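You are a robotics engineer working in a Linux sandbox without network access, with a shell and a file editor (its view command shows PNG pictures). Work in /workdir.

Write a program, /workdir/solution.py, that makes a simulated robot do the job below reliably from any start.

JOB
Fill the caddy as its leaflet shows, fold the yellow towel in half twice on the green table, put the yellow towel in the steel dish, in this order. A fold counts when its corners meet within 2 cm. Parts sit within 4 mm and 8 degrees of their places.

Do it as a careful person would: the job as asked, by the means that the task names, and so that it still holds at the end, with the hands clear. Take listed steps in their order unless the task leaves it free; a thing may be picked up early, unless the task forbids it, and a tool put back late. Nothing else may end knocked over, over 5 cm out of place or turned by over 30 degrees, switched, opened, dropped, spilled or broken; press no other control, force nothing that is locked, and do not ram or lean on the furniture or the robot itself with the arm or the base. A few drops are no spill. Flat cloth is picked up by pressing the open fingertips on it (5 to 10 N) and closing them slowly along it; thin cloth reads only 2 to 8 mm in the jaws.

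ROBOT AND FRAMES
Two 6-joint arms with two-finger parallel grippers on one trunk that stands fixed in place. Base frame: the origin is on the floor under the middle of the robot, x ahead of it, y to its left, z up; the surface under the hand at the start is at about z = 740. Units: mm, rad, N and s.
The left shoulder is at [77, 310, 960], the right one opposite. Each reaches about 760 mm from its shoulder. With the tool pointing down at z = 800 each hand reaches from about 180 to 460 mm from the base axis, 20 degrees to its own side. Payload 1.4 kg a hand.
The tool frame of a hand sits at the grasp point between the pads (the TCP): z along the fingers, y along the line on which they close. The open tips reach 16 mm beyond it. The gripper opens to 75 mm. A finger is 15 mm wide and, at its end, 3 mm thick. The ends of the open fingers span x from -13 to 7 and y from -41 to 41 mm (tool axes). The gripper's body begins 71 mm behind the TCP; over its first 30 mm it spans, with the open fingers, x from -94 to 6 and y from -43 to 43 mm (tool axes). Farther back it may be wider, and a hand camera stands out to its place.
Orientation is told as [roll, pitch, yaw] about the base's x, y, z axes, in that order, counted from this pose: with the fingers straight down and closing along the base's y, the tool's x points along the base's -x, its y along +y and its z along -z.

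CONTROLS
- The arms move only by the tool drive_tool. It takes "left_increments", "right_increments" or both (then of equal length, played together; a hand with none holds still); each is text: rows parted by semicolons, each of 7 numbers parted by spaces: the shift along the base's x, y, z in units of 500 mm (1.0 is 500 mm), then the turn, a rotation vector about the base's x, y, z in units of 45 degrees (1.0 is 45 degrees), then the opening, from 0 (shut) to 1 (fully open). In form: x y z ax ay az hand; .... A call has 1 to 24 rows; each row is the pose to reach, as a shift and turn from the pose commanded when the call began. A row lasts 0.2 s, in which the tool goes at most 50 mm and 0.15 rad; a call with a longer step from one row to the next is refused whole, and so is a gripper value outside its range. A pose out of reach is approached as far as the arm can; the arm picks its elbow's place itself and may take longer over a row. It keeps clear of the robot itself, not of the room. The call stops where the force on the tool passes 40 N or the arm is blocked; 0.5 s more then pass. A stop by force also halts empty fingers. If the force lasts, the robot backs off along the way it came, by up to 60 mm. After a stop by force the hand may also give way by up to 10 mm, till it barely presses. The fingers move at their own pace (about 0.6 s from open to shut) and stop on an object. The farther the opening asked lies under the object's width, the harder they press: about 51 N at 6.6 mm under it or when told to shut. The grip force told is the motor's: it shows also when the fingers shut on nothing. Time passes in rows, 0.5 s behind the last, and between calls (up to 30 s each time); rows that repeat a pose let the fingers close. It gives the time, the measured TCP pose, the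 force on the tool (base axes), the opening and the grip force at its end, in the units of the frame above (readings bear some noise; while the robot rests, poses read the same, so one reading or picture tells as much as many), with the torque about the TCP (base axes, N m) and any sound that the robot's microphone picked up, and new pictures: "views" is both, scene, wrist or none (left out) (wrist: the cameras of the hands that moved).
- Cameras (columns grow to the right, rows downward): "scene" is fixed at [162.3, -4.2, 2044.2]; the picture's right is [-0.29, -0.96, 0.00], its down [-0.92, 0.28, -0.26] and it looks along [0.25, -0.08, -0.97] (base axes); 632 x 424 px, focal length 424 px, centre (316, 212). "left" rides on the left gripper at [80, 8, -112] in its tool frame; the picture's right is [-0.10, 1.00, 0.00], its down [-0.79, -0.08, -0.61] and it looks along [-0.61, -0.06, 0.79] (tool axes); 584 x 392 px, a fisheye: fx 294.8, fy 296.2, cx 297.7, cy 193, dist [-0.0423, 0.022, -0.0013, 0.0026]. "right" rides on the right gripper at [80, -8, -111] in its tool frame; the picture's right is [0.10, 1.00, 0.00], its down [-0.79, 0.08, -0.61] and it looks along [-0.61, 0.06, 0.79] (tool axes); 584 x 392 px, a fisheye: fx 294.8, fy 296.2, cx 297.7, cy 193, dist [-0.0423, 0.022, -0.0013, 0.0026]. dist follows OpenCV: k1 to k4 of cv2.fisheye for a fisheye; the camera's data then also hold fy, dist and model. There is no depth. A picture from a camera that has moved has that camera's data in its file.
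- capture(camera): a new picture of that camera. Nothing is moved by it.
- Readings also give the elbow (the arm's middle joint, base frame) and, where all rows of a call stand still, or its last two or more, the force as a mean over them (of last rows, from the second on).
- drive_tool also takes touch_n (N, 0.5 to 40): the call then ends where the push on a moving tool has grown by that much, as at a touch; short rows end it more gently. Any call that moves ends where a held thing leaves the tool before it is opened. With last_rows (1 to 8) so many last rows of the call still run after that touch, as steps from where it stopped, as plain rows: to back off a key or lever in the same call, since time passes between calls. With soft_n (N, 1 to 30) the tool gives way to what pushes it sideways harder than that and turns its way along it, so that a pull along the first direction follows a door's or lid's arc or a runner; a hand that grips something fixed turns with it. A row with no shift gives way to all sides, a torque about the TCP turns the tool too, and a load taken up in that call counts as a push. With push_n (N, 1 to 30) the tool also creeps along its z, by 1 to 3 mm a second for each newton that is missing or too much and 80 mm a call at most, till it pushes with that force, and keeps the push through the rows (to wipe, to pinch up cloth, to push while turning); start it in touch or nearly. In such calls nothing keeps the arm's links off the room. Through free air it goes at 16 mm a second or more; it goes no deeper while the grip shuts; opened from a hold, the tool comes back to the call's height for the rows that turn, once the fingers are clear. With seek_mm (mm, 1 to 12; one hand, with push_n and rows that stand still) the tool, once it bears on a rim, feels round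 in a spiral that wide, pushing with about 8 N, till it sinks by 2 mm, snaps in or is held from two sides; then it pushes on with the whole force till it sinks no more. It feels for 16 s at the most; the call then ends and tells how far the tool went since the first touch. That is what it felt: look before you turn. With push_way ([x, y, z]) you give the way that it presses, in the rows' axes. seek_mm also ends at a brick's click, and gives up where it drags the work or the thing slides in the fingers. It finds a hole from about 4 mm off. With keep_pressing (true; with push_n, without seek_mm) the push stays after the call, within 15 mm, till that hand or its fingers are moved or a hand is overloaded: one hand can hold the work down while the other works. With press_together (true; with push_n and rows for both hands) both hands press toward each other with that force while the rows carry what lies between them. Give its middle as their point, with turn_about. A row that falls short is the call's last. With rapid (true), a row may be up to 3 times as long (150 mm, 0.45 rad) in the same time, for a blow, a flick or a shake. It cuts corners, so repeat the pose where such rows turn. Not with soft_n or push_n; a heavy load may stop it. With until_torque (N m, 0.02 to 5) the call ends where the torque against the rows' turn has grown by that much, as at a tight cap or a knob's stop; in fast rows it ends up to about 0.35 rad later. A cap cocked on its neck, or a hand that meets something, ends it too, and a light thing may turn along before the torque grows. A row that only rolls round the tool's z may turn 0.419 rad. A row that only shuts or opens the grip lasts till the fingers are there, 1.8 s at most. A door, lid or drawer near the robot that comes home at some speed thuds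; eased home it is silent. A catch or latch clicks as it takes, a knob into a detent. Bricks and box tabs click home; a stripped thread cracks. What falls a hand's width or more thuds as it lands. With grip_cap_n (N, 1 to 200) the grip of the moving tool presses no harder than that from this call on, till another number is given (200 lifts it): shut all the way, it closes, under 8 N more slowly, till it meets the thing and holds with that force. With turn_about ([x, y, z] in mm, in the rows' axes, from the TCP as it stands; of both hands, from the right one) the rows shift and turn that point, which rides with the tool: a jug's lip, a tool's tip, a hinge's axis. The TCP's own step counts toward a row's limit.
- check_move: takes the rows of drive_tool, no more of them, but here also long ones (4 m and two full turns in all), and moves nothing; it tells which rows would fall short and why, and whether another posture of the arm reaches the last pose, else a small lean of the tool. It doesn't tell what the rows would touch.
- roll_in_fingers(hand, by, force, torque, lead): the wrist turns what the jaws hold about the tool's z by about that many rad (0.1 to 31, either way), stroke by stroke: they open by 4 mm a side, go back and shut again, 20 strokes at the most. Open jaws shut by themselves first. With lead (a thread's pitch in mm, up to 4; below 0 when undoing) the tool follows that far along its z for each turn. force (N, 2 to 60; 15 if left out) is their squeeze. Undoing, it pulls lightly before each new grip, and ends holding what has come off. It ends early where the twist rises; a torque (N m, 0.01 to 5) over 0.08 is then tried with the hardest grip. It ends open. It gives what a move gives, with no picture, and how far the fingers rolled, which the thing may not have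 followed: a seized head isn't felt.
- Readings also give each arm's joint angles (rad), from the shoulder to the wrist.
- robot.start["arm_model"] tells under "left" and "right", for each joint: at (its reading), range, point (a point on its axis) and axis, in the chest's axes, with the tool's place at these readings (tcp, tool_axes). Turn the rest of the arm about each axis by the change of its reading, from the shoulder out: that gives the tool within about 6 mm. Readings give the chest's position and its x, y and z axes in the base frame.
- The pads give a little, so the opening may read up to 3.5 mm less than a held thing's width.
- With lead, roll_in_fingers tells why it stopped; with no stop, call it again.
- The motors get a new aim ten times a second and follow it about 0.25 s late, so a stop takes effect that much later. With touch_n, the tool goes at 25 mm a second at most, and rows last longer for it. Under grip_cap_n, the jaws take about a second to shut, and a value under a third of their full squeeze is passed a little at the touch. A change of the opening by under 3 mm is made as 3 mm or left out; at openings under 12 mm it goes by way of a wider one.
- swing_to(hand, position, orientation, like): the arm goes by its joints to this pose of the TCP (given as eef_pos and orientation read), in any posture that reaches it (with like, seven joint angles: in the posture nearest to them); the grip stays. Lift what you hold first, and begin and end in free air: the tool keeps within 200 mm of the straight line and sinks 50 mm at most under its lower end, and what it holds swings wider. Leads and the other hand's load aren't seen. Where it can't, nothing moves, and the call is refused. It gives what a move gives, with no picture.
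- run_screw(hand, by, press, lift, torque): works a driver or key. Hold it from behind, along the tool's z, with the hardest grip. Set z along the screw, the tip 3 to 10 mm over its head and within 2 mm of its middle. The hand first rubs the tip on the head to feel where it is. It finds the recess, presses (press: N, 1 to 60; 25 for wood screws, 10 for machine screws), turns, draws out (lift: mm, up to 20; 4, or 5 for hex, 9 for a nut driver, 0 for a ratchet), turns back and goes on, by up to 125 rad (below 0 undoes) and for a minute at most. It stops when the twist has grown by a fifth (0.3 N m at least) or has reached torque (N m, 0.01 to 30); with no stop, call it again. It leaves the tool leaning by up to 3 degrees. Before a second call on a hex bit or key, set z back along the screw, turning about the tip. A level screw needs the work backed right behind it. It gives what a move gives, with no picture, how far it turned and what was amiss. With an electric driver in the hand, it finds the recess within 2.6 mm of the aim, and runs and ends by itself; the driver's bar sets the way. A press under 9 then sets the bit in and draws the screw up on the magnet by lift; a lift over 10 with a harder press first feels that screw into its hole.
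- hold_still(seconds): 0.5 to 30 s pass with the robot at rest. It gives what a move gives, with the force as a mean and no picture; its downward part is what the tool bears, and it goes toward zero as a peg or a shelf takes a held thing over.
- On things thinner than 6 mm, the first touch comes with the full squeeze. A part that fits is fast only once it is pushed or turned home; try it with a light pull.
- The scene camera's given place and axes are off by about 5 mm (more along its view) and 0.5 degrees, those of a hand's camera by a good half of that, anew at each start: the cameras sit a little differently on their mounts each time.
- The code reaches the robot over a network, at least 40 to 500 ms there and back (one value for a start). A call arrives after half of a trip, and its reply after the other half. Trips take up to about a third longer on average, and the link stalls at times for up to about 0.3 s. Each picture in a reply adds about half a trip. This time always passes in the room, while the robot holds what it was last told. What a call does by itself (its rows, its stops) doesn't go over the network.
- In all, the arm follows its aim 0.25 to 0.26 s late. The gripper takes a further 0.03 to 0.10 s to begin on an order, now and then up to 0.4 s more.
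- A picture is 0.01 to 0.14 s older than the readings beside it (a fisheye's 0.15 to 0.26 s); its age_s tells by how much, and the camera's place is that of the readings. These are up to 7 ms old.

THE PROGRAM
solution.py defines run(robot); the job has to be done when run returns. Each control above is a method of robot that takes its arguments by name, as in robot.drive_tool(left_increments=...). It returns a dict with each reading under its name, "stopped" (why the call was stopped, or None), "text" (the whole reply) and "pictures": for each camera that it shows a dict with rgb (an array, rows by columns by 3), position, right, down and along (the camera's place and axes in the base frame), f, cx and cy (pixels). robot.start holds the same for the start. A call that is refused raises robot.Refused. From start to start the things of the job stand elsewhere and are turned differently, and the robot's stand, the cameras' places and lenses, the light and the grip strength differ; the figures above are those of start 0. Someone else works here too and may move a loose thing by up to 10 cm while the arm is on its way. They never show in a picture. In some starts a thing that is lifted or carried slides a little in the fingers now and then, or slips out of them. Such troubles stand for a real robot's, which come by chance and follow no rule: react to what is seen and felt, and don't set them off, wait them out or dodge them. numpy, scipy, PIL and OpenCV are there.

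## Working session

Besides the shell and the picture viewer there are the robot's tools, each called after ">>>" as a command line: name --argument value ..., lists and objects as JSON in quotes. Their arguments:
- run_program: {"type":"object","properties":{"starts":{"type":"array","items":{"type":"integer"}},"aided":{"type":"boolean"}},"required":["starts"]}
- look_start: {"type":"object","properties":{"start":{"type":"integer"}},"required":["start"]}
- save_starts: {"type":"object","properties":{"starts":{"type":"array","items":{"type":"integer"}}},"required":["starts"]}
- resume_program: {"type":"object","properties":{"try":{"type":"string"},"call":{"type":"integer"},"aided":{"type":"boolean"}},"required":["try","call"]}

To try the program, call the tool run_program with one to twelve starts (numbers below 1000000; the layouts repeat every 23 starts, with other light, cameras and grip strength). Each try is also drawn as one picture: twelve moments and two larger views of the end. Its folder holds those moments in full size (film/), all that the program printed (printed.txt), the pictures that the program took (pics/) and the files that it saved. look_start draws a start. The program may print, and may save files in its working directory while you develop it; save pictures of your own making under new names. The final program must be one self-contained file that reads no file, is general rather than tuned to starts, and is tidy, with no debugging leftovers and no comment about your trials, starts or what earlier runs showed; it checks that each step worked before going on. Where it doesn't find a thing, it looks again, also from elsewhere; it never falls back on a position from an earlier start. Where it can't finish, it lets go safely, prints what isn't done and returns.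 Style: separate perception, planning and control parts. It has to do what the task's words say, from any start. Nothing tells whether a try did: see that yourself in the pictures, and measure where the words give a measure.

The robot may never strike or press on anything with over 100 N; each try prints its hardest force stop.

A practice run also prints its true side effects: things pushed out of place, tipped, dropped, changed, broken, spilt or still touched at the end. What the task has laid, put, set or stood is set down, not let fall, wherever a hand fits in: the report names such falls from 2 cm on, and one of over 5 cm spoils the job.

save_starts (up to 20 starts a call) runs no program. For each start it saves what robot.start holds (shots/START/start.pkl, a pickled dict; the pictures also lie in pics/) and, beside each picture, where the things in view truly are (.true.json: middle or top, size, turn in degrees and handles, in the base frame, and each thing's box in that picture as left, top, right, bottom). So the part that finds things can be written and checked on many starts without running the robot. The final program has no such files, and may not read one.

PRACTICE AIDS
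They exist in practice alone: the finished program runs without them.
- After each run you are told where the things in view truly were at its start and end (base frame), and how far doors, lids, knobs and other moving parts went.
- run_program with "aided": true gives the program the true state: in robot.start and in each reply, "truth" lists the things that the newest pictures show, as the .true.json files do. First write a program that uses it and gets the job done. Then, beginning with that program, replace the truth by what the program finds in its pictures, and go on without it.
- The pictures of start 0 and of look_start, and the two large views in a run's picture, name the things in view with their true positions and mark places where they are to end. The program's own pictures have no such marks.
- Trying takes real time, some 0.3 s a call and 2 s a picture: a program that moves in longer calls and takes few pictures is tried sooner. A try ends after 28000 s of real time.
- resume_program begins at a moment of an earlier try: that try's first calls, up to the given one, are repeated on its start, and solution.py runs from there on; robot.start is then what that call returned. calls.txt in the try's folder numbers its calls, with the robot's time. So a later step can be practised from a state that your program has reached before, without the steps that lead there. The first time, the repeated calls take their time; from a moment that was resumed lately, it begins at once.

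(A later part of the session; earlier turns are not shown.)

```bash
cd /workdir; sed -n 330,640p src/i_towel.py; cat src/j_job.py
```

```text
            self.carry([hands], 14.0, 2)
            tips = [hands[side].to_world(TIP_REACH * UP) - self.rig.hand(side).to_world(TIP_REACH * UP) for side in SIDES]
            lack = (tips[0] - tips[1]) @ site.R[:, 1]
            span = max(wanted - max(lack - 8.0, 0.0), TOWEL_WIDTH)
            note('taut', wanted, lack)
            if lack > 22.0:
                break
        return span

    def hang(self, site, shake, span=TOWEL_WIDTH):
        self.carry_hem(site, span, [HANG], 35.0, 6)
        if shake:
            beats = [site.R @ beat for beat in [(30.0, 0.0, 0.0), (-20.0, 0.0, -55.0)] * 4 + [(0.0, 0.0, 0.0)] * 6]
            self.rig.drive({side: [self.rig.arms[side].aim.shifted(beat) for beat in beats] for side in SIDES}, rapid=True)
        self.log('hang')

    def lay_out(self):
        """Lay the hanging towel out away from the robot, which leaves its other hem free."""
        plan = self.planner.flat_site(self.pinches())
        if plan is None:
            raise Trouble("there is no room to lay the towel out")
        self.lift(plan[0])
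        self.carry_hem(plan[0], TOWEL_WIDTH, [HANG], 35.0)
        spans = np.arange(self.draw_taut(plan[0]), TOWEL_WIDTH + 15.0, -25.0)
        site, span, way = first_found(self.planner.flat_site(self.pinches(), span) for span in spans) or plan
        note('lay', span, site.p, way[-1])
        self.hang(site, True, span)
        self.carry_hem(site, span, way)
        self.holds = {}
        self.rig.grip({side: 50.0 for side in SIDES}, 4)
        self.lift_off({side: self.rig.hand(side) for side in SIDES})
        self.scene.things["towel"].middle = site.to_world((way[-1][0] / 2, 0.0, 0.0))

    def lower_corners(self, line, reach, most_flaw=3.0):
        """The square corners near this line's ends, each as its own hand sees it."""
        found = {}
        for side in SIDES:
            seen = self.sight(side, line.to_world((0.0, OUTWARD[side] * TOWEL_WIDTH / 2, 0.0)), reach)
            note('lower', side, seen and (seen.point, round(seen.flaw, 1), line.R.T @ seen.inward * 10))
            if seen is not None and seen.flaw < most_flaw and seen.inward @ line.R @ unit((1.0, -OUTWARD[side], 0.0)) > 0.85:
                found[side] = seen.point
        return found

    def bring_over(self, line, most_flaw):
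        """Bring the held hem over the half that lies on the table; gives the lower corners near this line, or None."""
        self.carry_hem(line @ self.skew, TOWEL_WIDTH, OVER, 22.0, 0)
        corners = {}
        for shift in (0.0, -40.0):
            self.carry_hem(line @ self.skew, TOWEL_WIDTH, [(80.0 + shift, 55.0)], 22.0)
            corners.update(self.lower_corners(line.shifted((shift + 10.0) * line.R[:, 0]), 65.0, most_flaw))
            if len(corners) == 2:
                break
        self.log('near', False)
        if len(corners) == 2 and abs(np.linalg.norm(corners["left"] - corners["right"]) - TOWEL_WIDTH) < 12.0:
            return corners
        return None

    def lay_over(self, corners):
        """Set the held hem down on the lower corners, and see how well it meets them."""
        line, span = line_between(corners)
        self.carry_hem(line @ self.skew, span, [(STUB + 25.0, 30.0 + LAYER)], 15.0)
        corners.update(self.lower_corners(line, 15.0))
        line, span = line_between(corners)
        hands = self.hem_hands(line @ self.skew, span, STUB, 2 * LAYER - 4.0, False)
        if hands is None:
            raise Trouble("the hands cannot set the towel down")
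        self.log('before', False)
        self.leave(hands, 2.0)
        self.log('left')
        self.folds, self.yaw = 1, bearing(line.R[:, 0])
        self.scene.things["towel"].middle = line.to_world((ONCE_FOLDED[0] / 2, 0.0, 0.0))

    def fold_once(self):
        """Hang the towel by the hem that the hands hold, lay its lower half on the table and bring that hem back over it.

        If either hem is not straight, the towel is only laid out flatter.
        """
        note('widths', [(self.rig.arms[side].width, self.holds[side].pinch.exact) for side in SIDES])
        exact = all(hold.pinch.exact and self.rig.arms[side].width < SINGLE_EDGE for side, hold in self.holds.items())
        site = exact and self.planner.fold_site(self.pinches())
        if site:
            note('site', site.p, bearing(site.R[:, 0]))
            self.lift(site)
        for attempt in range(2 if site else 0):
            self.hang(site, attempt > 0)
            self.carry_hem(site, TOWEL_WIDTH, DRAPE)
            corners = self.bring_over(site, 3.0 if attempt else 1.2)
            if corners is not None:
                return self.lay_over(corners)
        self.lay_out()

    def gap_at(self, folded, end, layers):
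        """How far the uppermost layer falls short of the others at this end of the hems, along and across them; or None."""
        frame, eyes = folded.corner_frame(-1, OUTWARD[end]), []
        points = frame.to_world([(x, y, 0.0) for x in (-20.0, 45.0) for y in (-20.0, 45.0)])
        for _ in range(2):
            view = self.operator.view("right", points, (230.0, 270.0), eyes)
            gap = shortfall(view, frame, layers)
            note('gap', end, gap, (view.camera.pose.p - frame.p).round())
            if gap is not None:
                return gap
            eyes.append(view.camera.pose.p)
        return None

    def first_fold_is_true(self, folded):
        """Whether the corners meet; if not, the next hem is aimed to make up for the miss."""
        leeway = 1.5 * self.refolds
        if not folded.fits(ONCE_FOLDED, 11.0 + leeway):
            return False
        left, right = (self.gap_at(folded, end, 2) for end in SIDES)
        if left is None or right is None:
            return self.refolds > 0
        if max(np.linalg.norm(left) - 2.0, np.linalg.norm(right) + 2.0) < MEETING - 2.0 + leeway:
            return True
        misses = np.clip([left[0] - 2.0, right[0] - 2.0, left[1] - INNER_GAIN / 2], -10.0, 10.0) / 2
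        self.skew = self.skew @ Pose((-misses[:2].mean(), misses[2], 0.0), rot_z((misses[0] - misses[1]) / TOWEL_WIDTH))
        return False

    def second_fold_is_true(self, folded):
        """Whether the corners meet; before the towel is in the dish, nearly is enough."""
        leeway = max(self.refolds - 2.0, 0.0) + (0.0 if self.stowed else 2.0)
        if not folded.fits(TWICE_FOLDED, 17.0 + 2.0 * leeway):
            return False
        gap = self.gap_at(folded, "right", 4)
        return gap is None or np.linalg.norm(gap) < MEETING + leeway

    def unfold(self, folded):
        """Take the once folded towel by its upper hem, and lay it out."""
        pair = self.planner.pair([folded.corner(-1, OUTWARD[side], 1) for side in SIDES], 1.4)
        if pair is not None:
            self.take_pair(pair)
        self.folds, self.refolds = 0, self.refolds + 1
        if pair is not None:
            self.lay_out()

    def turn_back(self, folded):
        """Open the second fold again."""
        drag = self.planner.turning_back(folded, self.stowed)
        if drag is not None:
            self.drag(drag)
            self.scene.things["towel"].middle = at_height(drag.way[-1].p + 110.0 * unit(drag.point - drag.way[-1].p), CLOTH_Z)
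        self.folds, self.refolds, self.slides, self.stowed = int(drag is not None), self.refolds + 1, 0, False

    def follow_corner(self, page, reach):
        """Count the page's stops from where the staying corner now is, within `reach`; gives how far that has slid."""
        view = self.operator.look("right")
        frame = view.slack.inverse() @ page.base
        ends = layer_ends(view, frame, CLOTH_Z, False, reach / 2 - 5.0, reach + 5.0)
        note('staying', page.base.p, ends)
        if ends is None or np.linalg.norm(ends) > reach:
            return 0.0
        page.base = page.base.shifted(page.base.R @ ends)
        return np.linalg.norm(ends)

    def lay_page(self, page, stops):
        way = [page.at("right", *stop) for stop in stops]
        if None in way:
            raise Trouble("the right hand cannot lay the towel's side down")
        self.rig.move("right", *way, step=14.0)
        self.rig.settle({"right": way[-1]}, 1.5, 1)

    def fold_again(self, page):
        """Turn the left side of the once folded towel over onto its right side."""
        across = page.base.R[:, 1]
        self.take_corner(page.pinch)
        self.log('held', False)
        self.lay_page(page, [(page.base.to_local(self.rig.hand("right").to_world(TIP_REACH * UP))[1], 22.0, 0.45)])
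        self.scoop(page.scoop)
        self.log('shut', False)
        self.carry([page.both(*stop) for stop in page.RISING], 16.0)
        self.follow_corner(page, 40.0)
        self.log('top', False)
        self.carry([page.both(*stop) for stop in page.FALLING], 16.0)
        self.log('near')
        self.slip_off("left", across)
        self.lay_page(page, page.LAYING)
        slid = self.follow_corner(page, 20.0)
        self.log('laid', False)
        if slid > 4.0:
            self.lay_page(page, page.LAYING[1:])
            self.log('laid2')
        self.back_out("right", -across)
        self.log('out')
        self.folds, self.yaw = 2, bearing(page.base.R[:, 0])
        self.scene.things["towel"].middle = page.result().frame.p

    def find_dish(self):
        dish = self.scene.things["dish"].pose
        points = dish.to_world([(x, y, 15.0) for x in (-160.0, 0.0, 160.0) for y in (-130.0, 0.0, 130.0)])
        views = []
        for _ in range(2):
            views.append(self.operator.view("right", points, (330.0, 380.0, 430.0), [view.camera.pose.p for view in views]))
        found = search_dish(views, self.scene.calibration)
        note('dish', dish.p, found and found.pose.p)
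        if found is None:
            raise Trouble("the dish is not where it was")
        self.scene.things["dish"] = found

    def take_spine(self, pinch):
        """Pinch all layers of the twice folded towel by the middle of its spine."""
        for grasp in pinch.grasps:
            pinch = pinch.anew(pinch.corner, [grasp])
            pose, middle = self.planner.pinch_hand(pinch), pinch.corner.point + pinch.inset * pinch.corner.ahead
            if pose is None:
                break
            self.hover("right", pose, grasp.opening)
            pose = pose.shifted(self.sight_edge("right", Pose(middle, rot_z(bearing(pinch.corner.behind)))).p - middle)
            if self.gather("right", pose, Hold(grasp.opening, -np.sign(pose.R[:, 1] @ pinch.across)), grasp.force, 5.5):
                return
        raise Trouble("the right hand does not get hold of all the layers")

    def stow(self, folded):
        """Slide the twice folded towel over the rim into the dish, or as far toward it as one hold allows."""
        if not self.slides:
            self.find_dish()
        slide, rig = self.planner.stowing(folded, 2, 0.35) or self.planner.stowing(folded, 3, 0.6), self.rig
        if slide is None:
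            raise Trouble("the right hand cannot bring the towel to the dish")
        note('stow', type(slide.grip).__name__, slide.grip.yaw, slide.complete, [round(tilt_of(pose), 2) for pose in slide.way[::3]])
        (self.scoop if isinstance(slide.grip, Scoop) else self.take_spine)(slide.grip)
        self.log('pinched')
        last = slide.way[-1]
        self.yaw, self.scene.things["towel"].middle = bearing(slide.result.frame.R[:, 0]), slide.result.frame.p
        rig.move("right", *slide.way, step=15.0)
        self.log('slid')
        self.slides, self.stowed, self.shifts = self.slides + 1, slide.complete, 0
        self.holds["right"].edge = 0.0
        self.leave({"right": last.shifted((-6.0 if slide.complete else 6.0 - SLIDE_HEIGHT) * UP)})

    def find_towel(self):
        if "towel" in self.scene.lost or "towel" not in self.scene.things:
            self.scene.lost.discard("towel")
            self.operator.survey()
        if "towel" not in self.scene.things:
            raise Trouble("the towel cannot be found")
        size, cell = (100.0, 1.5) if self.folds else (150.0, 2.0)
        return self.map_towel(self.scene.things["towel"].middle, size, cell, DISH_FLOOR + LAYER if self.stowed else CLOTH_Z)

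    def overhang(self, folded):
        """How far the stack reaches beyond the dish's outline."""
        corners = self.scene.things["dish"].pose.to_local([corner.point for corner in folded.corners()])
        return np.max(np.abs(corners[:, :2]) - DISH_HALF[:2])

    def centre(self, folded):
        """Slide the stack off the dish's wall if it lies against that; tells whether it did."""
        haul = self.shifts < 2 and self.overhang(folded) > 4.0 and self.planner.centring(folded)
        if haul:
            note('centre', haul.first.p, haul.last.p, self.overhang(folded))
            self.shifts += 1
            self.operator.go("right", haul.first.shifted(40.0 * UP), FULL_OPENING, ignore=("towel",))
            self.press({"right": haul.first}, 5.0)
            self.rig.nudge({"right": haul.first.twist_to(haul.last)}, 8.0, 2)
            self.lift_off({"right": self.rig.hand("right")})
        return bool(haul)

    def stack_is_sound(self, folded):
        if self.stowed:
            return self.overhang(folded) < 10.0 and self.second_fold_is_true(folded)
        return self.slides > 0 or self.second_fold_is_true(folded)

    def see_to_stack(self, folded):
        """Take the next step with the twice folded towel; tells whether none is left."""
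        if self.stowed and self.setbacks < 3 and self.centre(folded):
            return False
        if self.setbacks >= 3 and not self.stowed or not (self.is_late() or self.stack_is_sound(folded)):
            self.turn_back(folded)
        elif self.stowed:
            return True
        else:
            self.stow(folded)
        return False

    def is_late(self, seconds=PATIENCE):
        return self.rig.reply["t"] > self.began + seconds

    def advance(self):
        """Look at the towel and take the next step, or a step back if it lies badly; tells whether none is left."""
        towel = self.find_towel()
        folded = towel.rectangle(self.yaw) if self.folds else None
        self.log_map(towel, 'rect' if folded else 'hems', self.folds, folded and (folded.frame.p, round(bearing(folded.frame.R[:, 0]), 2), folded.size, round(folded.stray)))
        if self.folds == 2 and folded.fits(TWICE_FOLDED, 55.0) and self.setbacks < 5:
            if self.see_to_stack(folded):
                return True
        elif self.folds and folded.fits(ONCE_FOLDED, 70.0) and self.setbacks < 5:
            page, self.folds = Page(self.planner, folded), 1
            if self.setbacks < 3 and page.is_feasible() and (self.is_late() or self.first_fold_is_true(folded)):
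                self.fold_again(page)
            else:
                self.unfold(folded)
        else:
            self.folds, self.slides, self.stowed = 0, 0, False
            if self.spread(towel):
                self.fold_once()
        self.setbacks = 0
        return False

    def finish(self):
        """Fold the towel twice and lay it in the dish."""
        self.began = self.rig.reply["t"]
        for _ in range(ROUNDS):
            if self.is_late(LIMIT) and not self.folds:
                break
            try:
                if self.advance():
                    return
            except Trouble as trouble:
                note('TROUBLE', trouble)
                print(f"Trying again: {trouble}.")
                self.setbacks += 1
                self.let_go()
        raise Trouble("the towel does not come right")
from i_towel import *  # build: drop

# ======================================================================================
# The job
# ======================================================================================


class Job:
    def __init__(self, robot):
        self.operator = Operator(robot)
        self.caddy, self.towel = CaddyWork(self.operator), TowelWork(self.operator)

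    def look_round(self):
        for _ in STATION_SHIFTS:
            self.operator.survey()
            missing = {"caddy", "dish", "towel"} - set(self.operator.scene.things)
            if not missing:
                return
        raise Trouble(f"the {' and the '.join(sorted(missing))} cannot be found")

    def do(self):
        self.look_round()
        self.caddy.fill()
        berth = self.towel.planner.caddy_berth()
        if self.operator.calibration.caddy.p[1] < berth:
            self.caddy.slide_to(berth)
        self.towel.finish()

    def clear_hands(self):
        """Put down whatever the hands hold and take them out of the way."""
        steps = [functools.partial(self.caddy.set_down, side, load.name) for side, load in self.operator.loads.items() if load]
        for step in (*steps, self.towel.let_go, *(functools.partial(self.operator.park, side) for side in SIDES)):
            try:
                step()
            except Trouble as trouble:
                print(f"While clearing the hands, {trouble}.")

    def undone(self):
        steps = [f"put the {name} in the caddy" for name in SEATS if name not in self.operator.scene.seated]
        steps += ["fold the towel once", "fold the towel a second time"][self.towel.folds:]
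        return steps + ["put the towel in the dish"] * (not self.towel.stowed)


def run(robot):
    job = Job(robot)
    try:
        job.do()
    except Trouble as trouble:
        print(f"Giving up: {trouble}.")
    job.clear_hands()
    print(f"Not done: {', '.join(job.undone())}." if job.undone() else "Done.")
```

```bash
cd /workdir; diff src_083pre/e_cloth.py src/e_cloth.py
```

```text
102,103c102,106
<     def __init__(self, side, edge, pose):
<         self.side, self.edge, self.pose, self.slide = side, edge, pose, edge.R @ (self.END - self.START)
---
>     def __init__(self, planner, side, edge, yaw):
>         self.side, self.edge, self.yaw, self.slide = side, edge, yaw, edge.R @ (self.END - self.START)
>         self.cant = self.CANT * np.sign(np.cross(heading(yaw), edge.R[:, 0])[2])
>         pose = planner.hand_at(side, edge.to_world(self.START), yaw, cant=self.cant, most=0.4)
>         self.pose = pose if planner.free(side, pose, self.OPENING) else None
131,135c134
<         self.scoop = Scoop("left", edge, self.hand("left", edge.to_world(Scoop.START), -Scoop.CANT, Scoop.OPENING))
< 
<     def hand(self, side, point, cant, opening=36.0):
<         pose = self.planner.hand_at(side, point, bearing(self.base.R[:, 0]), cant=cant, most=0.4)
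<         return pose if self.planner.free(side, pose, opening) else None
---
>         self.scoop = Scoop(planner, "left", edge, bearing(self.base.R[:, 0]))
138c137,139
<         return self.hand(side, self.base.to_world((self.HOLDS[side], across, height)), cant)
---
>         point = self.base.to_world((self.HOLDS[side], across, height))
>         pose = self.planner.hand_at(side, point, bearing(self.base.R[:, 0]), cant=cant, most=0.4)
>         return pose if self.planner.free(side, pose, 36.0) else None
170,174c171,175
< # The spine passes the dish's rim through these stops (ahead, height, lean): the hand leans back by as much as
< # the tail droops, else the upper layers would creep forward.
< SLIDE_ARM, SLIDE_PIVOT, SLIDE_HEIGHT, STACK_HEIGHT = 116.0, 155.0, 20.0, 19.0
< ENTRY = ((-45.0, 45.0, 0.45), (5.0, 64.0, 0.75), (45.0, 58.0, 0.8), (70.0, 38.0, 0.8), (95.0, 20.0, 0.8), (128.0, 15.0, 0.7),
<          (163.0, 14.0, 0.0))
---
> # The hand leans back so that the lowest layer bears the pull, else the uppermost would creep forward.
> # The spine passes the dish's rim through these stops (ahead, height, lean).
> SLIDE_ARM, SLIDE_PIVOT, SLIDE_HEIGHT, SLIDE_LEAN, STACK_HEIGHT = 116.0, 155.0, 22.0, 0.65, 19.0
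> ENTRY = ((-45.0, 45.0, 0.75), (5.0, 64.0, 0.9), (45.0, 58.0, 0.95), (70.0, 42.0, 0.95), (95.0, 26.0, 0.9), (128.0, 18.0, 0.8),
>          (160.0, 16.0, 0.7))
187,191c188
<     """The twice folded towel's way, as the poses of the hand that has pinched its spine; it may end short of the dish."""
< 
<     def __init__(self, pinch, way, result, complete):
<         self.pinch, self.way, self.result, self.complete = pinch, way, result, complete
< 
---
>     """The twice folded towel's way, as the poses of the hand that has its spine; it may end short of the dish."""
193,200c190,191
< class Tuck:
<     """Two fingertips that close on a corner of the stack from this opening, by this stroke.
< 
<     The outer one pins the lower layers where they show, and the inner one wipes the uppermost toward it.
<     """
< 
<     def __init__(self, corner, pose, opening, stroke, edge):
<         self.corner, self.pose, self.opening, self.stroke, self.edge = corner, pose, opening, stroke, edge
---
>     def __init__(self, grip, way, result, complete):
>         self.grip, self.way, self.result, self.complete = grip, way, result, complete
546,555d536
<     def tuck(self, corner, floor, gap):
<         """The tuck against the greater part of the uppermost layer's gap at this corner frame; or None."""
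<         axis = int(np.argmax(gap))
<         inward, along, opening = corner.R[:, axis], corner.R[:, 1 - axis], min(gap[axis] + 30.0, 65.0)
<         point = at_height(corner.p + (gap[1 - axis] + 18.0) * along + (5.0 + opening / 2) * inward, floor + STACK_HEIGHT)
<         cant = math.asin(LAYER / opening) * np.sign(np.cross(along, inward)[2])
<         poses = (self.hand_at("right", point, bearing(sense * along), rise=45.0, most=0.6, cant=sense * cant) for sense in (1.0, -1.0))
<         pose = min((pose for pose in poses if self.free("right", pose, opening, "dish")), key=tilt_of, default=None)
<         return pose and Tuck(corner, pose, opening, min(gap[axis] + 3.0, 26.0), -np.sign(pose.R[:, 1] @ inward))
< 
600,621c581,612
<     def slide_by(self, pinch, folded, track):
<         """The slide by this pinch along the track and into the dish, as far as the right hand can follow it."""
<         grip, way = pinch.yaw - bearing(folded.frame.R[:, 1]), []
<         stops = [(tail @ Pose((SLIDE_ARM, 0.0, SLIDE_HEIGHT), np.eye(3)), 0.0) for tail in track]
<         for stop, back in stops + self.entry(folded, track):
<             cant = pinch.cant - np.sign(pinch.cant) * back
<             pose = first_found(self.hand_at("right", stop.p, bearing(stop.R[:, 0]) + grip, lean=lean, most=most, cant=cant)
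<                                for lean, most in ((False, 0.3), (True, 0.7), (False, 0.6)))
<             if not self.free("right", pose, 12.0, "dish"):
<                 count = min(len(way), len(track))
<                 return Slide(pinch, way[:count], with_tail(track[count - 1]) if count else folded, False)
<             way.append(pose)
<         return Slide(pinch, way, with_tail(self.gate() @ Pose((DISH_HALF[1] - TWICE_FOLDED[1] / 2, 0.0, 0.0), np.eye(3))), True)
< 
<     def spine_pinch(self, folded, sense, toes):
<         """The least oblique pinch of the spine's middle that the right hand can make nearly upright; or None."""
<         for toe in toes:
<             pinch = Pinch("right", folded.corner(1, 1), "ahead", BY_SPINE, sense, 0.0, toe)
<             pose = self.pinch_hand(pinch)
<             if pose and tilt_of(pose) < 0.35 and self.sighting("right", pose, pinch.opening):
<                 return pinch
<         return None
---
>     def spine_hand(self, grip, stop, turn, cant):
>         """The right hand that holds the spine at this stop, turned from the grip and with this forward cant; or None."""
>         pose = first_found(self.hand_at("right", stop.p, grip.yaw + turn, lean=lean, most=most, cant=np.sign(grip.cant) * cant)
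>                            for lean, most in ((False, 0.3), (True, 0.7), (False, 0.6)))
>         return pose if self.free("right", pose, 12.0, "dish") else None
> 
>     def slide_by(self, grip, folded, track):
>         """The slide by this grip along the track and into the dish, as far as the right hand can follow it."""
>         def hand(stop, cant):
>             return self.spine_hand(grip, stop, bearing(stop.R[:, 0]) - bearing(folded.frame.R[:, 1]), cant)
> 
>         tails = [tail_of(folded), *track]
>         stops = [(tail @ Pose((SLIDE_ARM, 0.0, SLIDE_HEIGHT), np.eye(3)), SLIDE_LEAN) for tail in tails] + self.entry(folded, track)
>         way = list(itertools.takewhile(bool, (hand(stop, abs(grip.cant) - back) for stop, back in stops)))
>         for count in range(len(way), 0, -1):
>             complete = count == len(stops)
>             last = (complete or count <= len(tails)) and hand(stops[count - 1][0], BY_SPINE[0].cant)
>             if last and (complete or tilt_of(last) < 0.35):
>                 inside = self.gate() @ Pose((DISH_HALF[1] - TWICE_FOLDED[1] / 2, 0.0, 0.0), np.eye(3))
>                 return Slide(grip, [*way[:count], last], with_tail(inside if complete else tails[count - 1]), complete)
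>         return Slide(grip, [], folded, False)
> 
>     def spine_grips(self, folded, most_tilt):
>         """The grips square across the spine's middle that the right hand can make: scoops, or else pinches."""
>         edge = Pose(at_height(folded.frame.to_world((0.0, folded.size[1] / 2, 0.0)), TABLE_Z), folded.frame.R @ rot_z(-math.pi / 2))
>         for sense in (1.0, -1.0):
>             pinch = Pinch("right", folded.corner(1, 1), "ahead", BY_SPINE, sense)
>             scoop, pose = Scoop(self, "right", edge, pinch.yaw), self.pinch_hand(pinch)
>             if scoop.pose and self.sighting("right", scoop.pose, scoop.OPENING):
>                 yield scoop
>             elif pose and tilt_of(pose) < most_tilt and self.sighting("right", pose, pinch.opening):
>                 yield pinch
623c614
<     def stowing(self, folded, holds=2):
---
>     def stowing(self, folded, holds, most_tilt):
625,628c616,618
<         pinches = [self.spine_pinch(folded, 1.0, np.arange(0.0, -0.66, -0.05)), self.spine_pinch(folded, -1.0, [0.0])]
<         pinches = list(filter(None, pinches))
<         for track in self.tracks(folded) if pinches else ():
<             slide = max((self.slide_by(pinch, folded, track) for pinch in pinches), key=lambda slide: len(slide.way))
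---
>         grips = list(self.spine_grips(folded, most_tilt))
>         for track in self.tracks(folded) if grips else ():
>             slide = max((self.slide_by(grip, folded, track) for grip in grips), key=lambda slide: len(slide.way))
630c620
<             if slide.complete or holds > 1 and len(slide.way) > 3 and all(self.stowing(end, holds - 1) for end in ends):
---
>             if slide.complete or holds > 1 and len(slide.way) > 5 and all(self.stowing(end, holds - 1, most_tilt) for end in ends):
```

```bash
cd /workdir; cat w/t37.py; cat src/x2.py; cat src/x0.py | sed -n 1,101p
```

```text
import glob,re,numpy as np
for d in sorted(glob.glob('/workdir/runs/076_*')+glob.glob('/workdir/runs/082_*')):
    L=open(d+'/dbg.txt').read().split('\n')
    for i,l in enumerate(L):
        if ' before pairs' in l:
            o=[d[-7:],l.split()[0]]
            for x in (l,next(x for x in L[i:] if ' left pairs' in x or ' left four' in x),next(x for x in L[i:] if ' rect ' in x)):
                if 'pairs' not in x: continue
                v=[np.array(g.split(','),float) for g in re.findall(r'\[(-?\d+,-?\d+,-?\d+)\]',x)[:4]]
                lo=np.linalg.norm((v[0]-v[2])[:2]); o.append('| L%s R%s'%(v[1].astype(int).tolist(),v[3].astype(int).tolist()))
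                if x is l:
                    t=[np.array(g.replace('.',' ').split(),float) for g in re.findall(r'\[([-\d. ]+)\]',x.split('tips')[1])]; o.append('lo %.0f tips %.0f'%(lo,np.linalg.norm(t[0]-t[1])))
            print(' '.join(o).replace(', ',','))
"""dev-only: towel experiments"""
from j_job import *
import j_job
from x1 import ticket,save,resume,tow
import dev,pickle,os,traceback
def top(op,M,tag):
    c=np.array(op.rig.robot.truth['yellow towel']['own_corners']); n=op.rig.robot.n
    im=np.nan_to_num(M.rgb).clip(0,255).astype(np.uint8)[::-1,::-1,::-1].copy(); px=lambda q:(int(M.grid.shape[1]-1-M.grid.cells(q)[1]),int(M.grid.shape[0]-1-M.grid.cells(q)[0]))
    for i,q in enumerate(c): cv2.circle(im,px(q),1,(0,0,255),-1); cv2.putText(im,str(i),(px(q)[0]+(-12,4,4,-12)[i],px(q)[1]+(12,-3,12,-3)[i]),0,.35,(0,0,255),1)
    for q in M.corners()[:5] if tag!='rect' else (): cv2.putText(im,'%.1f'%q.flaw,(px(q.point-30*q.inward)[0]-10,px(q.point-30*q.inward)[1]+4),0,.4,(255,255,255),1)
    o=px(M.middle) if M.area else (130,130); o=np.clip(o,130,M.grid.shape[0]-130); cv2.imwrite(f'top_{n:03d}_{tag}.png',im[o[1]-130:o[1]+130,o[0]-130:o[0]+130]); pickle.dump((M.grid,M.rgb,M.quality,M.bare,c),open(f'map_{n:03d}.pkl','wb'))
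def stack(c,yaw=0.):
    """corner offsets in a frame of this yaw, lowest first"""
    c=np.array(c); i=lambda v:str(np.round(v).astype(int).tolist()).replace(' ',''); R=rot_z(-yaw)
    if distance.pdist(c[:,:2]).max()<120:
        k=np.argsort(c[:,2]); c=c[k]; return 'four '+''.join(map(str,k))+i(c[0])+' '+' '.join(i(R@(q-c[0])) for q in c[1:])+' max %.0f'%distance.pdist(c[:,:2]).max()
    out=[]
    for pair in sorted(((0,1),(2,3)),key=lambda p:-(R@c[p[0]])[1]):
        a,b=sorted(c[list(pair)],key=lambda q:q[2]); out.append(i(a)+i(R@(b-a)))
    return 'pairs '+' '.join(out)
CAP=[560]
class Capped(Exception): pass
class Dev(TowelWork):
    yaw=0.; slides=0; setbacks=0; eyes=('right',); gaps=(); shifts=0; began=0.
    def corners(s): return s.rig.robot.truth['yellow towel']['own_corners']
    def st(s): return stack(s.corners(),s.yaw)
    def log(s,tag,shoot=True):
        if shoot:
            for k in s.eyes: s.rig.picture(k)
        t=s.rig.robot.truth['yellow towel']
        note(tag,s.st(),'' if t['call']==s.rig.robot.n else 'OLD','tips',*[s.rig.hand(k).to_world(19*UP).round() for k in s.holds],*(['dish',next((np.round(v[:2]) for k,v in s.rig.robot.truth['steel dish'].items() if k in('centre','top','top_centre')),list(s.rig.robot.truth['steel dish']))] if s.folds==2 else []))
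    def log_map(s,M,tag,*more):
        top(s.operator,M,tag); note(tag,s.st() if tag=='rect' else np.array(s.corners()).astype(int)[:,:2].tolist(),*more)
    def log_move(s,m):
        I=lambda p:np.round(p[:2]).astype(int).tolist(); c=np.array(s.corners()); who=lambda q:(lambda d:'%s/%.1f'%(d.argmin() if d.min()<25 else '-',q.doubt))(np.linalg.norm((c-q.point)[:,:2],axis=1))
        if isinstance(m,Haul): note('MOVE haul',m.side,I(m.first.p),I(m.last.p))
        elif isinstance(m,Pair): note('MOVE pair',*[(who(p.corner),I(p.corner.point)) for p in m.pinches.values()])
        else: note('MOVE','drag' if m.partner is None else 'tug',m.pinch.side,m.pinch.hem,who(m.pinch.corner),I(m.pinch.corner.point),I(m.way[-1].p),m.partner)
    def turn_back(s,f): note('MOVE back'); super().turn_back(f)
    def unfold(s,f): note('MOVE unfold'); super().unfold(f)
    def lift(s,site): s.yaw=bearing(site.R[:,0]); super().lift(site)
    def advance(s):
        if s.rig.robot.n>CAP[0]+(60 if s.folds==2 else 0) and not s.stowed: raise Capped()
        save(s.operator,'r%03d'%s.rig.robot.n,s); print('round',s.rig.robot.n,s.folds,s.st() if s.folds else '')
        return super().advance()
    def fold_again(s,page):
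        super().fold_again(page); note('==',s.st())
def wedge(op):
    pose=op.scene.things['leaflet'].pose; slope=unit((LEAFLET_HEIGHT,0.,LEAFLET_HALF[0]))
    op.scene.things['leaflet']=Block(pose,[slope,slope*(-1,1,1),(0,1,0),(0,-1,0),UP],[LEAFLET_HALF[0]*slope[0]]*2+[LEAFLET_HALF[1]]*2+[LEAFLET_HEIGHT])
def guard(T,f):
    try: f()
    except Trouble as e: print('TROUBLE',e,T.rig.robot.n,T.st()); note('TROUBLE',e)
class DevCaddy(CaddyWork):
    def fill(s):
        try: super().fill()
        except Trouble as e:
            print('CADDY FAILED',e); note('CADDY FAILED',e); save(s.operator,'failed')
            for side,load in s.operator.loads.items():
                if load: s.set_down(side,load.name)
        save(s.operator,'caddy')
def main(robot):
    j_job.TowelWork=Dev; j_job.CaddyWork=DevCaddy; robot=dev.Recorder(robot)
    try: j_job.run(robot)
    except Capped: print('CAPPED')
    except Exception: print(traceback.format_exc()[-900:]); note(traceback.format_exc())
    print(robot.n,stack(robot.truth['yellow towel']['own_corners']))
"""dev-only: aided experiment helpers"""
from g_moves import *
import dev, pickle, time
np.set_printoptions(precision=1,suppress=True,linewidth=170)
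def log(*a):
    with open('dbg.txt','a') as f: print(*a,file=f)
class X(Operator):
    def __init__(s,robot):
        s.robot=dev.Recorder(robot); super().__init__(s.robot); s.cal=s.calibration; s.T=s.robot.truth; s.K=s.rig.kinematics
    def save(s,tag):
        r=s.robot; s.robot=s.rig.robot=None; pickle.dump((s,r.n),open(f'state_{tag}.pkl','wb')); s.robot=s.rig.robot=r; log('saved',tag,'call',r.n)
    @staticmethod
    def resume(robot,path):
        s,n=pickle.load(open(path,'rb')); s.robot=s.rig.robot=dev.Recorder(robot); s.robot.truth.update({**s.T,**s.robot.truth}); s.T=s.robot.truth; s.robot.n=n; return s
    def tow(s,tag=''):
        t=s.T['yellow towel']; c=np.array(t['own_corners']); log(s.robot.n,tag,'corners',c.astype(int).tolist(),'open',t['lies_open'],'top',t['top_z'],'' if t['call']==s.robot.n else 'OLD'); return c
    def reach(s,side,p,yaw=None,tilt=0.0,rise=0,lean=True):
        """tips at p; tilt radial (lean ok) or about closing axis"""
        az=s.K[side].azimuth(p); yaw=az if yaw is None else yaw
        for t in np.arange(tilt,1.3,0.05):
            R=rot(-t*heading(az+math.pi/2))@hand_axes(yaw) if lean else hand_axes(yaw,t*np.sign(math.cos(yaw-az)))
            P=tip_pose(p,R)
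            if s.space.reaches(side,P) and s.space.reaches(side,P.shifted((0,0,rise))): return P
    def go(s,side,goal,opening=None,**o):
        try: super().go(side,goal,opening,**o)
        except Trouble as e:
            log('TROUBLE',e,s.robot.n,goal.p,[l[:200] for l in s.rig.reply['text'].split('\n') if 'reach' in l or 'stopped' in l])
            if 'free way' in str(e): s.rig.move(side,*s.space.sweep(side,s.rig.hand(side),goal),opening=opening)
    def both(s,ways,**o):
        ok=s.rig.follow(ways,**o)
        if not ok: log('SHORT',s.robot.n,[l[:200] for l in s.rig.reply['text'].split('\n') if 'reach' in l or 'stopped' in l])
        return ok
    def calibrate(s,sides=SIDES):
        cad=s.T['wooden caddy']; c=np.array(cad['centre']); s.cal.set_caddy([c[0],c[1],math.radians(cad['yaw'])])
        s.cal.set_table([*s.T['green table']['top'][:2],0]); s.tab=np.array(s.T['green table']['top'])
        s.space.obstacles['leaflet']=Block.box(Pose(s.tab+[250,300,133],np.eye(3)),(110,260,133))
        s.space.obstacles['dish']=Block.box(Pose(s.tab+[-165,-385,15],np.eye(3)),(108,143,15))
        s.space.obstacles['caddy']=Block.box(Pose(at_height(c,785),rot_z(math.radians(cad['yaw']))),(110,56,48))
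        for side in SIDES: s.look(side)
        for side in sides:
            s.park(other(side)); eyes=[]
            for h in (300,220): eyes.append(s.view(side,at_height(c,764),(h,),avoid=eyes).camera.pose.p)
        s.park('left')
    def top(s,M,tag,C=()):
        c=np.array(s.T['yellow towel']['own_corners'])
        im=np.nan_to_num(M.rgb).clip(0,255).astype(np.uint8)[::-1,::-1,::-1].copy(); px=lambda q:(int(M.grid.shape[1]-1-M.grid.cells(q)[1]),int(M.grid.shape[0]-1-M.grid.cells(q)[0]))
        for i,q in enumerate(c): cv2.putText(im,str(i),(px(q)[0]-4,px(q)[1]+4),0,.4,(0,0,255),1)
        for q in C[:5]: cv2.putText(im,'%.1f'%q.flaw,(px(q.point-30*q.inward)[0]-10,px(q.point-30*q.inward)[1]+4),0,.4,(255,255,255),1)
        o=px(M.middle); o=np.clip(o,150,M.grid.shape[0]-150); cv2.imwrite(f'top_{s.robot.n:03d}_{tag}.png',im[o[1]-150:o[1]+150,o[0]-150:o[0]+150]); pickle.dump((M.grid,M.rgb,M.quality,M.bare,c),open(f'map_{s.robot.n:03d}.pkl','wb'))
    def survey(s,tag,side='right',size=150,heights=(300,360,420),cell=2.0):
        mid=at_height(s.T['yellow towel']['centre'],743); M=TowelMap(mid,225*cell,cell); pts=mid+np.array([(a,b,0) for a in (-size,0,size) for b in (-size,0,size)])
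        for k in range(4):
            M.add(s.view(side,pts,heights,avoid=M.eyes)); pts=M.doubtful(0.12)
            if len(pts)<3: break
            pts=pts[::3]; pts=pts+(pts-M.middle)/np.linalg.norm(pts-M.middle,axis=1)[:,None]*25
        c=s.tow(tag); C=M.corners(); log(' views',k+1,'area',M.area,'found',[(q.point[:2].round().tolist(),round(q.flaw,1),round(float(np.linalg.norm(c-q.point,axis=1).min()))) for q in C[:5]])
        s.top(M,tag,C); return M,c
    def near(s,M,c):
        q=min(M.corners(),key=lambda q:np.linalg.norm(q.point-c))
        if np.linalg.norm(q.point-c)>30: log('corner not found',c); d=unit(at_height(M.middle-c,0)); return Corner(at_height(c,743),rot_z(-.785)@d,rot_z(.785)@d,9,0)
        return q
    def pinch(s,poses,opening=40,force=6,rows=6,lift=25,shot=False):
        rig=s.rig
        for k,P in poses.items(): s.go(k,P.shifted((0,0,45)),opening)
        s.both({k:[P.shifted((0,0,8))] for k,P in poses.items()},step=25); rig.settle({k:P.shifted((0,0,8)) for k,P in poses.items()},1.0,2)
        up={k:rig.arms[k].aim for k in poses}; f0={k:rig.arms[k].force for k in poses}
        rig.nudge({k:np.array([0,0,-8,0,0,0])+rig.arms[k].give(P,-force*UP,P.to_world((0,0,16))) for k,P in poses.items()},step=10,rest=2)
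        for k,P in poses.items(): log(s.robot.n,k,'press dev',P.twist_to(rig.hand(k))[:3],'f',rig.arms[k].force-f0[k],'tilt',round(math.degrees(math.acos(min(1,-P.R[2,2])))))
        if shot:
            for k in poses: rig.picture(k)
        if not rig.grip({k:0 for k in poses},rows): log('cut',rig.reply['stopped'][:70]); rig.grip({k:0 for k in poses},2)
        rig.drive({k:straight(rig.arms[k].aim,up[k].shifted((0,0,lift-8)),12,.1)+[up[k].shifted((0,0,lift-8))] for k in poses})
        for k in poses:
            log(s.robot.n,k,'width',rig.arms[k].width)
            if shot: rig.picture(k)
        return {k:rig.arms[k].width>1.0 for k in poses}
    def release(s,sides,opening=40,lift=60):
        s.rig.grip({k:opening for k in sides},3); s.rig.follow({k:[s.space.lifted(k,s.rig.hand(k),s.rig.hand(k).p[2]+lift)] for k in sides},step=25)
    def take(s,side,q,along,sign=1,across=None,side_in=16,**o):
        """ridge along edge `along` of corner q"""
        for op in (40,52,64):
            n=unit(np.cross(UP,along)); n=n*np.sign(n@q.inward); oth=q.ahead if abs(q.ahead@along)<.7 else q.behind
            pt=q.point+side_in*along+oth*(op/2+5)/max(oth@n,.6)
            P=s.reach(side,at_height(pt,741),bearing(sign*along),rise=45,lean=False)
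            if s.pinch({side:P},op,**o)[side]: return P,op
        log('TAKE FAILED'); return P,op
    def options(s,side,q,end,inward_end):
        out=[]
        for along in (q.ahead,q.behind):
            for sign in (1,-1):
                pt=at_height(q.point+28*q.inward,741); P=s.reach(side,pt,bearing(sign*along),rise=45,lean=False)
                if P is None or s.space.clearance(side,P,40,ignore=('arm',))<3: continue
                for off in (0,.3,-.3,.6,-.6,.9,-.9):
                    yaw=bearing(sign*along)+wrap(inward_end+off-bearing(q.inward)); Q=s.reach(side,at_height(end,742),yaw,rise=30)
                    if Q is not None: out.append((abs(off)+2*math.acos(min(1,-P.R[2,2]))+abs(Q.R[2,1])*2+.2*(sign<0),along,sign,Q))
        return min(out,key=lambda o:o[0])
    def carry(s,side,q,end,inward_end,up=15):
        cost,along,sign,Q=s.options(side,q,end,inward_end); log('carry cost',cost)
        s.take(side,q,along,sign)
        s.both({side:s.space.sweep(side,s.rig.hand(side),Q.shifted((0,0,up)))},step=25)
        s.rig.move(side,Q.shifted((0,0,5)),step=15); s.release([side])
```

```bash
cd /workdir; grep -n -E "before|left |lower|widths" runs/082_start83/dbg.txt | cut -c1-260 | head -30; cat src/f_rig.py
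```

```text
3:31 == bowl left 7 51.4
17:47 == soap left 7 78.0
21:54 == soap left 7 89.1
33:71 == lid left 7 119.1
42:87 == wax left 7 148.4
56:103 == oil left 7 177.3
68:119 == talc left 7 205.0
82:135 == flask left 7 231.4
101:155 == brush left 7 268.7
112:171 == brush left 32 296.0
149:299 TROUBLE the left hand cannot get at the towel
160:340 TROUBLE the left hand cannot get at the towel
166:364 sight left (array([-3.7, -4.8,  0. ]), 1.6)
167:370 pinch left 40.0 6.0 tilt 2.85 width 6.1
168:370 widths [(6.1, False), (4.9, False)]
178:400 sight left (array([ 1.3, -1.9, -0.4]), 1.4)
179:406 pinch left 40.0 6.0 tilt 0.0 width 4.4
180:406 widths [(4.4, False), (3.2, False)]
190:444 sight left (array([-2. , -4.6,  0. ]), 1.9)
191:449 pinch left 40.0 6.0 tilt 34.2 width 4.9
192:449 widths [(4.9, False), (3.7, False)]
204:499 sight left (array([-6.3, -1.7,  0.1]), 1.6)
205:504 pinch left 40.0 7.0 tilt 12.32 width 7.1
206:504 widths [(7.1, False), (5.1, False)]
217:539 sight left (array([-1.1,  0.3, -0.1]), 0.4)
218:544 pinch left 40.0 7.0 tilt 9.75 width 3.2
219:544 widths [(3.2, True), (3.2, True)]
222:555 lower left (array([239.7,  66.2, 742.9]), 0.5, array([ 6.9, -7.3,  0. ]))
223:556 lower right (array([ 261.7, -206.3,  743. ]), 0.5, array([7.2, 7. , 0. ]))
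225:559 lower left (array([240. ,  66.2, 743. ]), 0.6, array([ 7.1, -7.1,  0. ]))
from e_cloth import *  # build: drop

# ======================================================================================
# Control: the arms, moved in true poses
# ======================================================================================
MOST_ROWS = 24
JOINT_STIFFNESS = 1000.0 * np.array([80.0, 80.0, 80.0, 10.0, 10.0, 10.0])


class Trouble(Exception):
    """A step did not go as planned; whoever asked for it may look again and retry."""


class Arm:
    """One arm's latest readings and the pose that it was last told to take."""

    def __init__(self, side, start):
        self.side = side
        self.kinematics = Kinematics(start["arm_model"][side], np.array(start["chest position"], float))
        self.take(start)
        self.aim, self.opening = self.read, FULL_OPENING
        self.aim_is_exact = True
        self.nominal_mount = self.read.inverse() @ Camera(start["pictures"][side]).pose

    def take(self, reply):
        def reading(name):
            return np.array(reply[f"{self.side}_{name}"], float)

        turn = Rotation.from_euler("xyz", reading("orientation")).as_matrix()
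        self.read = Pose(reading("eef_pos"), turn @ FINGERS_DOWN)
        self.q = reading("joint angles")[list(Kinematics.MOVING)]
        self.force = reading("mean force" if f"{self.side}_mean force" in reply else "wrist_force")
        self.width = float(reading("grip_width"))

    def give(self, pose, force, point):
        """How far the command must lie beyond `pose` for the hand to exert `force` at `point`."""
        q = self.kinematics.inverse(pose)[0]
        tool, points, axes = self.kinematics.chain(q)
        torques = np.cross(axes, point - points) @ force
        return tool.twist_to(self.kinematics.forward(q + torques / JOINT_STIFFNESS))


class Rig:
    """Drives the robot: turns true poses into rows, follows the commands and takes pictures."""

    def __init__(self, robot):
        self.robot = robot
        self.arms = {side: Arm(side, robot.start) for side in SIDES}
        self.kinematics = {side: arm.kinematics for side, arm in self.arms.items()}
        self.calibration = Calibration(self.kinematics)
        self.reply, self.at_rest = robot.start, True
        for side, arm in self.arms.items():
            view = View(side, robot.start["pictures"][side], arm.read, arm.q, arm.width)
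            self.calibration.mounts[side] = measure_mount([view], arm.nominal_mount)

    def hand(self, side):
        """Where the hand truly is."""
        return self.calibration.true_tool(side, self.arms[side].read, self.arms[side].q)

    def drive(self, paths, openings=None, **options):
        """Play commanded poses (and openings in mm) row by row; tells whether all rows ran."""
        openings = openings or {}
        count = max(len(rows) for rows in (*paths.values(), *openings.values()))
        for first in range(0, count, MOST_ROWS):
            arguments, ends = {}, {}
            for side in {*paths, *openings}:
                arm = self.arms[side]
                path, widths = paths.get(side, [arm.aim]), openings.get(side, [arm.opening])
                rows = []
                for k in range(first, min(count, first + MOST_ROWS)):
                    pose, width = path[min(k, len(path) - 1)], widths[min(k, len(widths) - 1)]
                    twist = arm.aim.twist_to(pose)
                    numbers = [*twist[:3] / 500, *twist[3:] / (math.pi / 4), np.clip(width / FULL_OPENING, 0, 1)]
                    rows.append(" ".join(f"{number:.5f}" for number in numbers))
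                arguments[f"{side}_increments"] = "; ".join(rows)
                ends[arm] = pose, width
            try:
                self.take(self.robot.drive_tool(views="none", **arguments, **options))
            except self.robot.Refused as refusal:
                raise Trouble(f"a move was refused ({refusal})") from refusal
            done = self.reply["stopped"] is None and "out of reach" not in self.reply["text"]
            for arm, (pose, width) in ends.items():
                arm.aim, arm.opening, arm.aim_is_exact = pose if done else arm.read, width, done and arm.aim_is_exact
            if not done:
                note('cut', self.reply['stopped'], [line[:160] for line in self.reply['text'].split('\n') if 'out of reach' in line][:1])
                return False
        return True

    def renew_aim(self, side):
        """In free air, give the arm its aim anew if a call that ended early has left that in doubt."""
        arm = self.arms[side]
        if arm.aim_is_exact:
            return
        angles = Rotation.from_matrix(arm.aim.R @ FINGERS_DOWN.T).as_euler("xyz")
        note('renew', side, arm.aim.twist_to(arm.read) * [1, 1, 1, 57, 57, 57])
        try:
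            self.take(self.robot.swing_to(hand=side, position=arm.aim.p.tolist(), orientation=angles.tolist(),
                                          like=[float(angle) for angle in self.reply[f"{side}_joint angles"]]))
        except self.robot.Refused:
            note('refused')
            return
        note('renewed', side, arm.aim.twist_to(arm.read) * [1, 1, 1, 57, 57, 57], self.reply['stopped'])
        arm.aim_is_exact = self.reply["stopped"] is None

    def take(self, reply):
        self.reply, self.at_rest = reply, False
        for arm in self.arms.values():
            arm.take(reply)

    def follow(self, ways, step=45.0, turn=0.13, rest=1, openings=None, **options):
        """Move the hands through true poses on straight lines; all hands pass their n-th pose together."""
        paths = {side: [] for side in ways}
        for k in range(max(len(way) for way in ways.values())):
            legs = {}
            for side, way in ways.items():
                start = paths[side][-1] if paths[side] else self.arms[side].aim
                legs[side] = (start, self.calibration.reading_for(side, way[min(k, len(way) - 1)]))
            count = max(len(straight(start, end, step, turn)) for start, end in legs.values())
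            for side, (start, end) in legs.items():
                paths[side] += [start.toward(end, (n + 1) / count) for n in range(count)]
        return self.drive({side: path + path[-1:] * rest for side, path in paths.items()}, openings, **options)

    def move(self, side, *way, opening=None, **options):
        return self.follow({side: way}, openings=None if opening is None else {side: [opening]}, **options)

    def play(self, side, poses, openings=None):
        """Move the hand through true poses, one a row."""
        path = [self.calibration.reading_for(side, pose) for pose in poses]
        return self.drive({side: straight(self.arms[side].aim, path[0]) + path[1:]}, openings and {side: openings})

    def nudge(self, twists, step=20.0, rest=1, **options):
        """Shift the commands by these twists, whatever they were."""
        paths = {side: straight(self.arms[side].aim, self.arms[side].aim.nudged(twist), step, 0.1)
                 for side, twist in twists.items()}
        return self.drive({side: path + path[-1:] * rest for side, path in paths.items()}, **options)

    def settle(self, goals, tolerance=0.6, rounds=3):
        """Correct the commands until the hands rest at these true poses."""
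        for _ in range(rounds):
            misses = {side: self.hand(side).twist_to(goal) for side, goal in goals.items()}
            misses = {side: miss for side, miss in misses.items()
                      if max(np.linalg.norm(miss[:3]), 60 * np.linalg.norm(miss[3:])) > tolerance}
            if not misses or not self.nudge(misses):
                break

    def grip(self, openings, rows=4, **options):
        """Bring the fingers to these openings (mm) evenly over so many rows."""
        ramps = {side: list(np.linspace(self.arms[side].opening, width, rows + 1)[1:])
                 for side, width in openings.items()}
        return self.drive({}, ramps, **options)

    def picture(self, side):
        """A new view from the resting hand, placed by the arm's model."""
        if not self.at_rest:
            self.take(self.robot.hold_still(seconds=0.5))
            self.at_rest = True
        arm = self.arms[side]
        picture = self.robot.capture(camera=side)["pictures"][side]
        read = Camera(picture).pose @ arm.nominal_mount.inverse()
        view = View(side, picture, read, arm.kinematics.inverse(read)[0], arm.width)
        view.mask_hand(self.calibration.mounts[side])
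        self.calibration.place(view)
        return view
```

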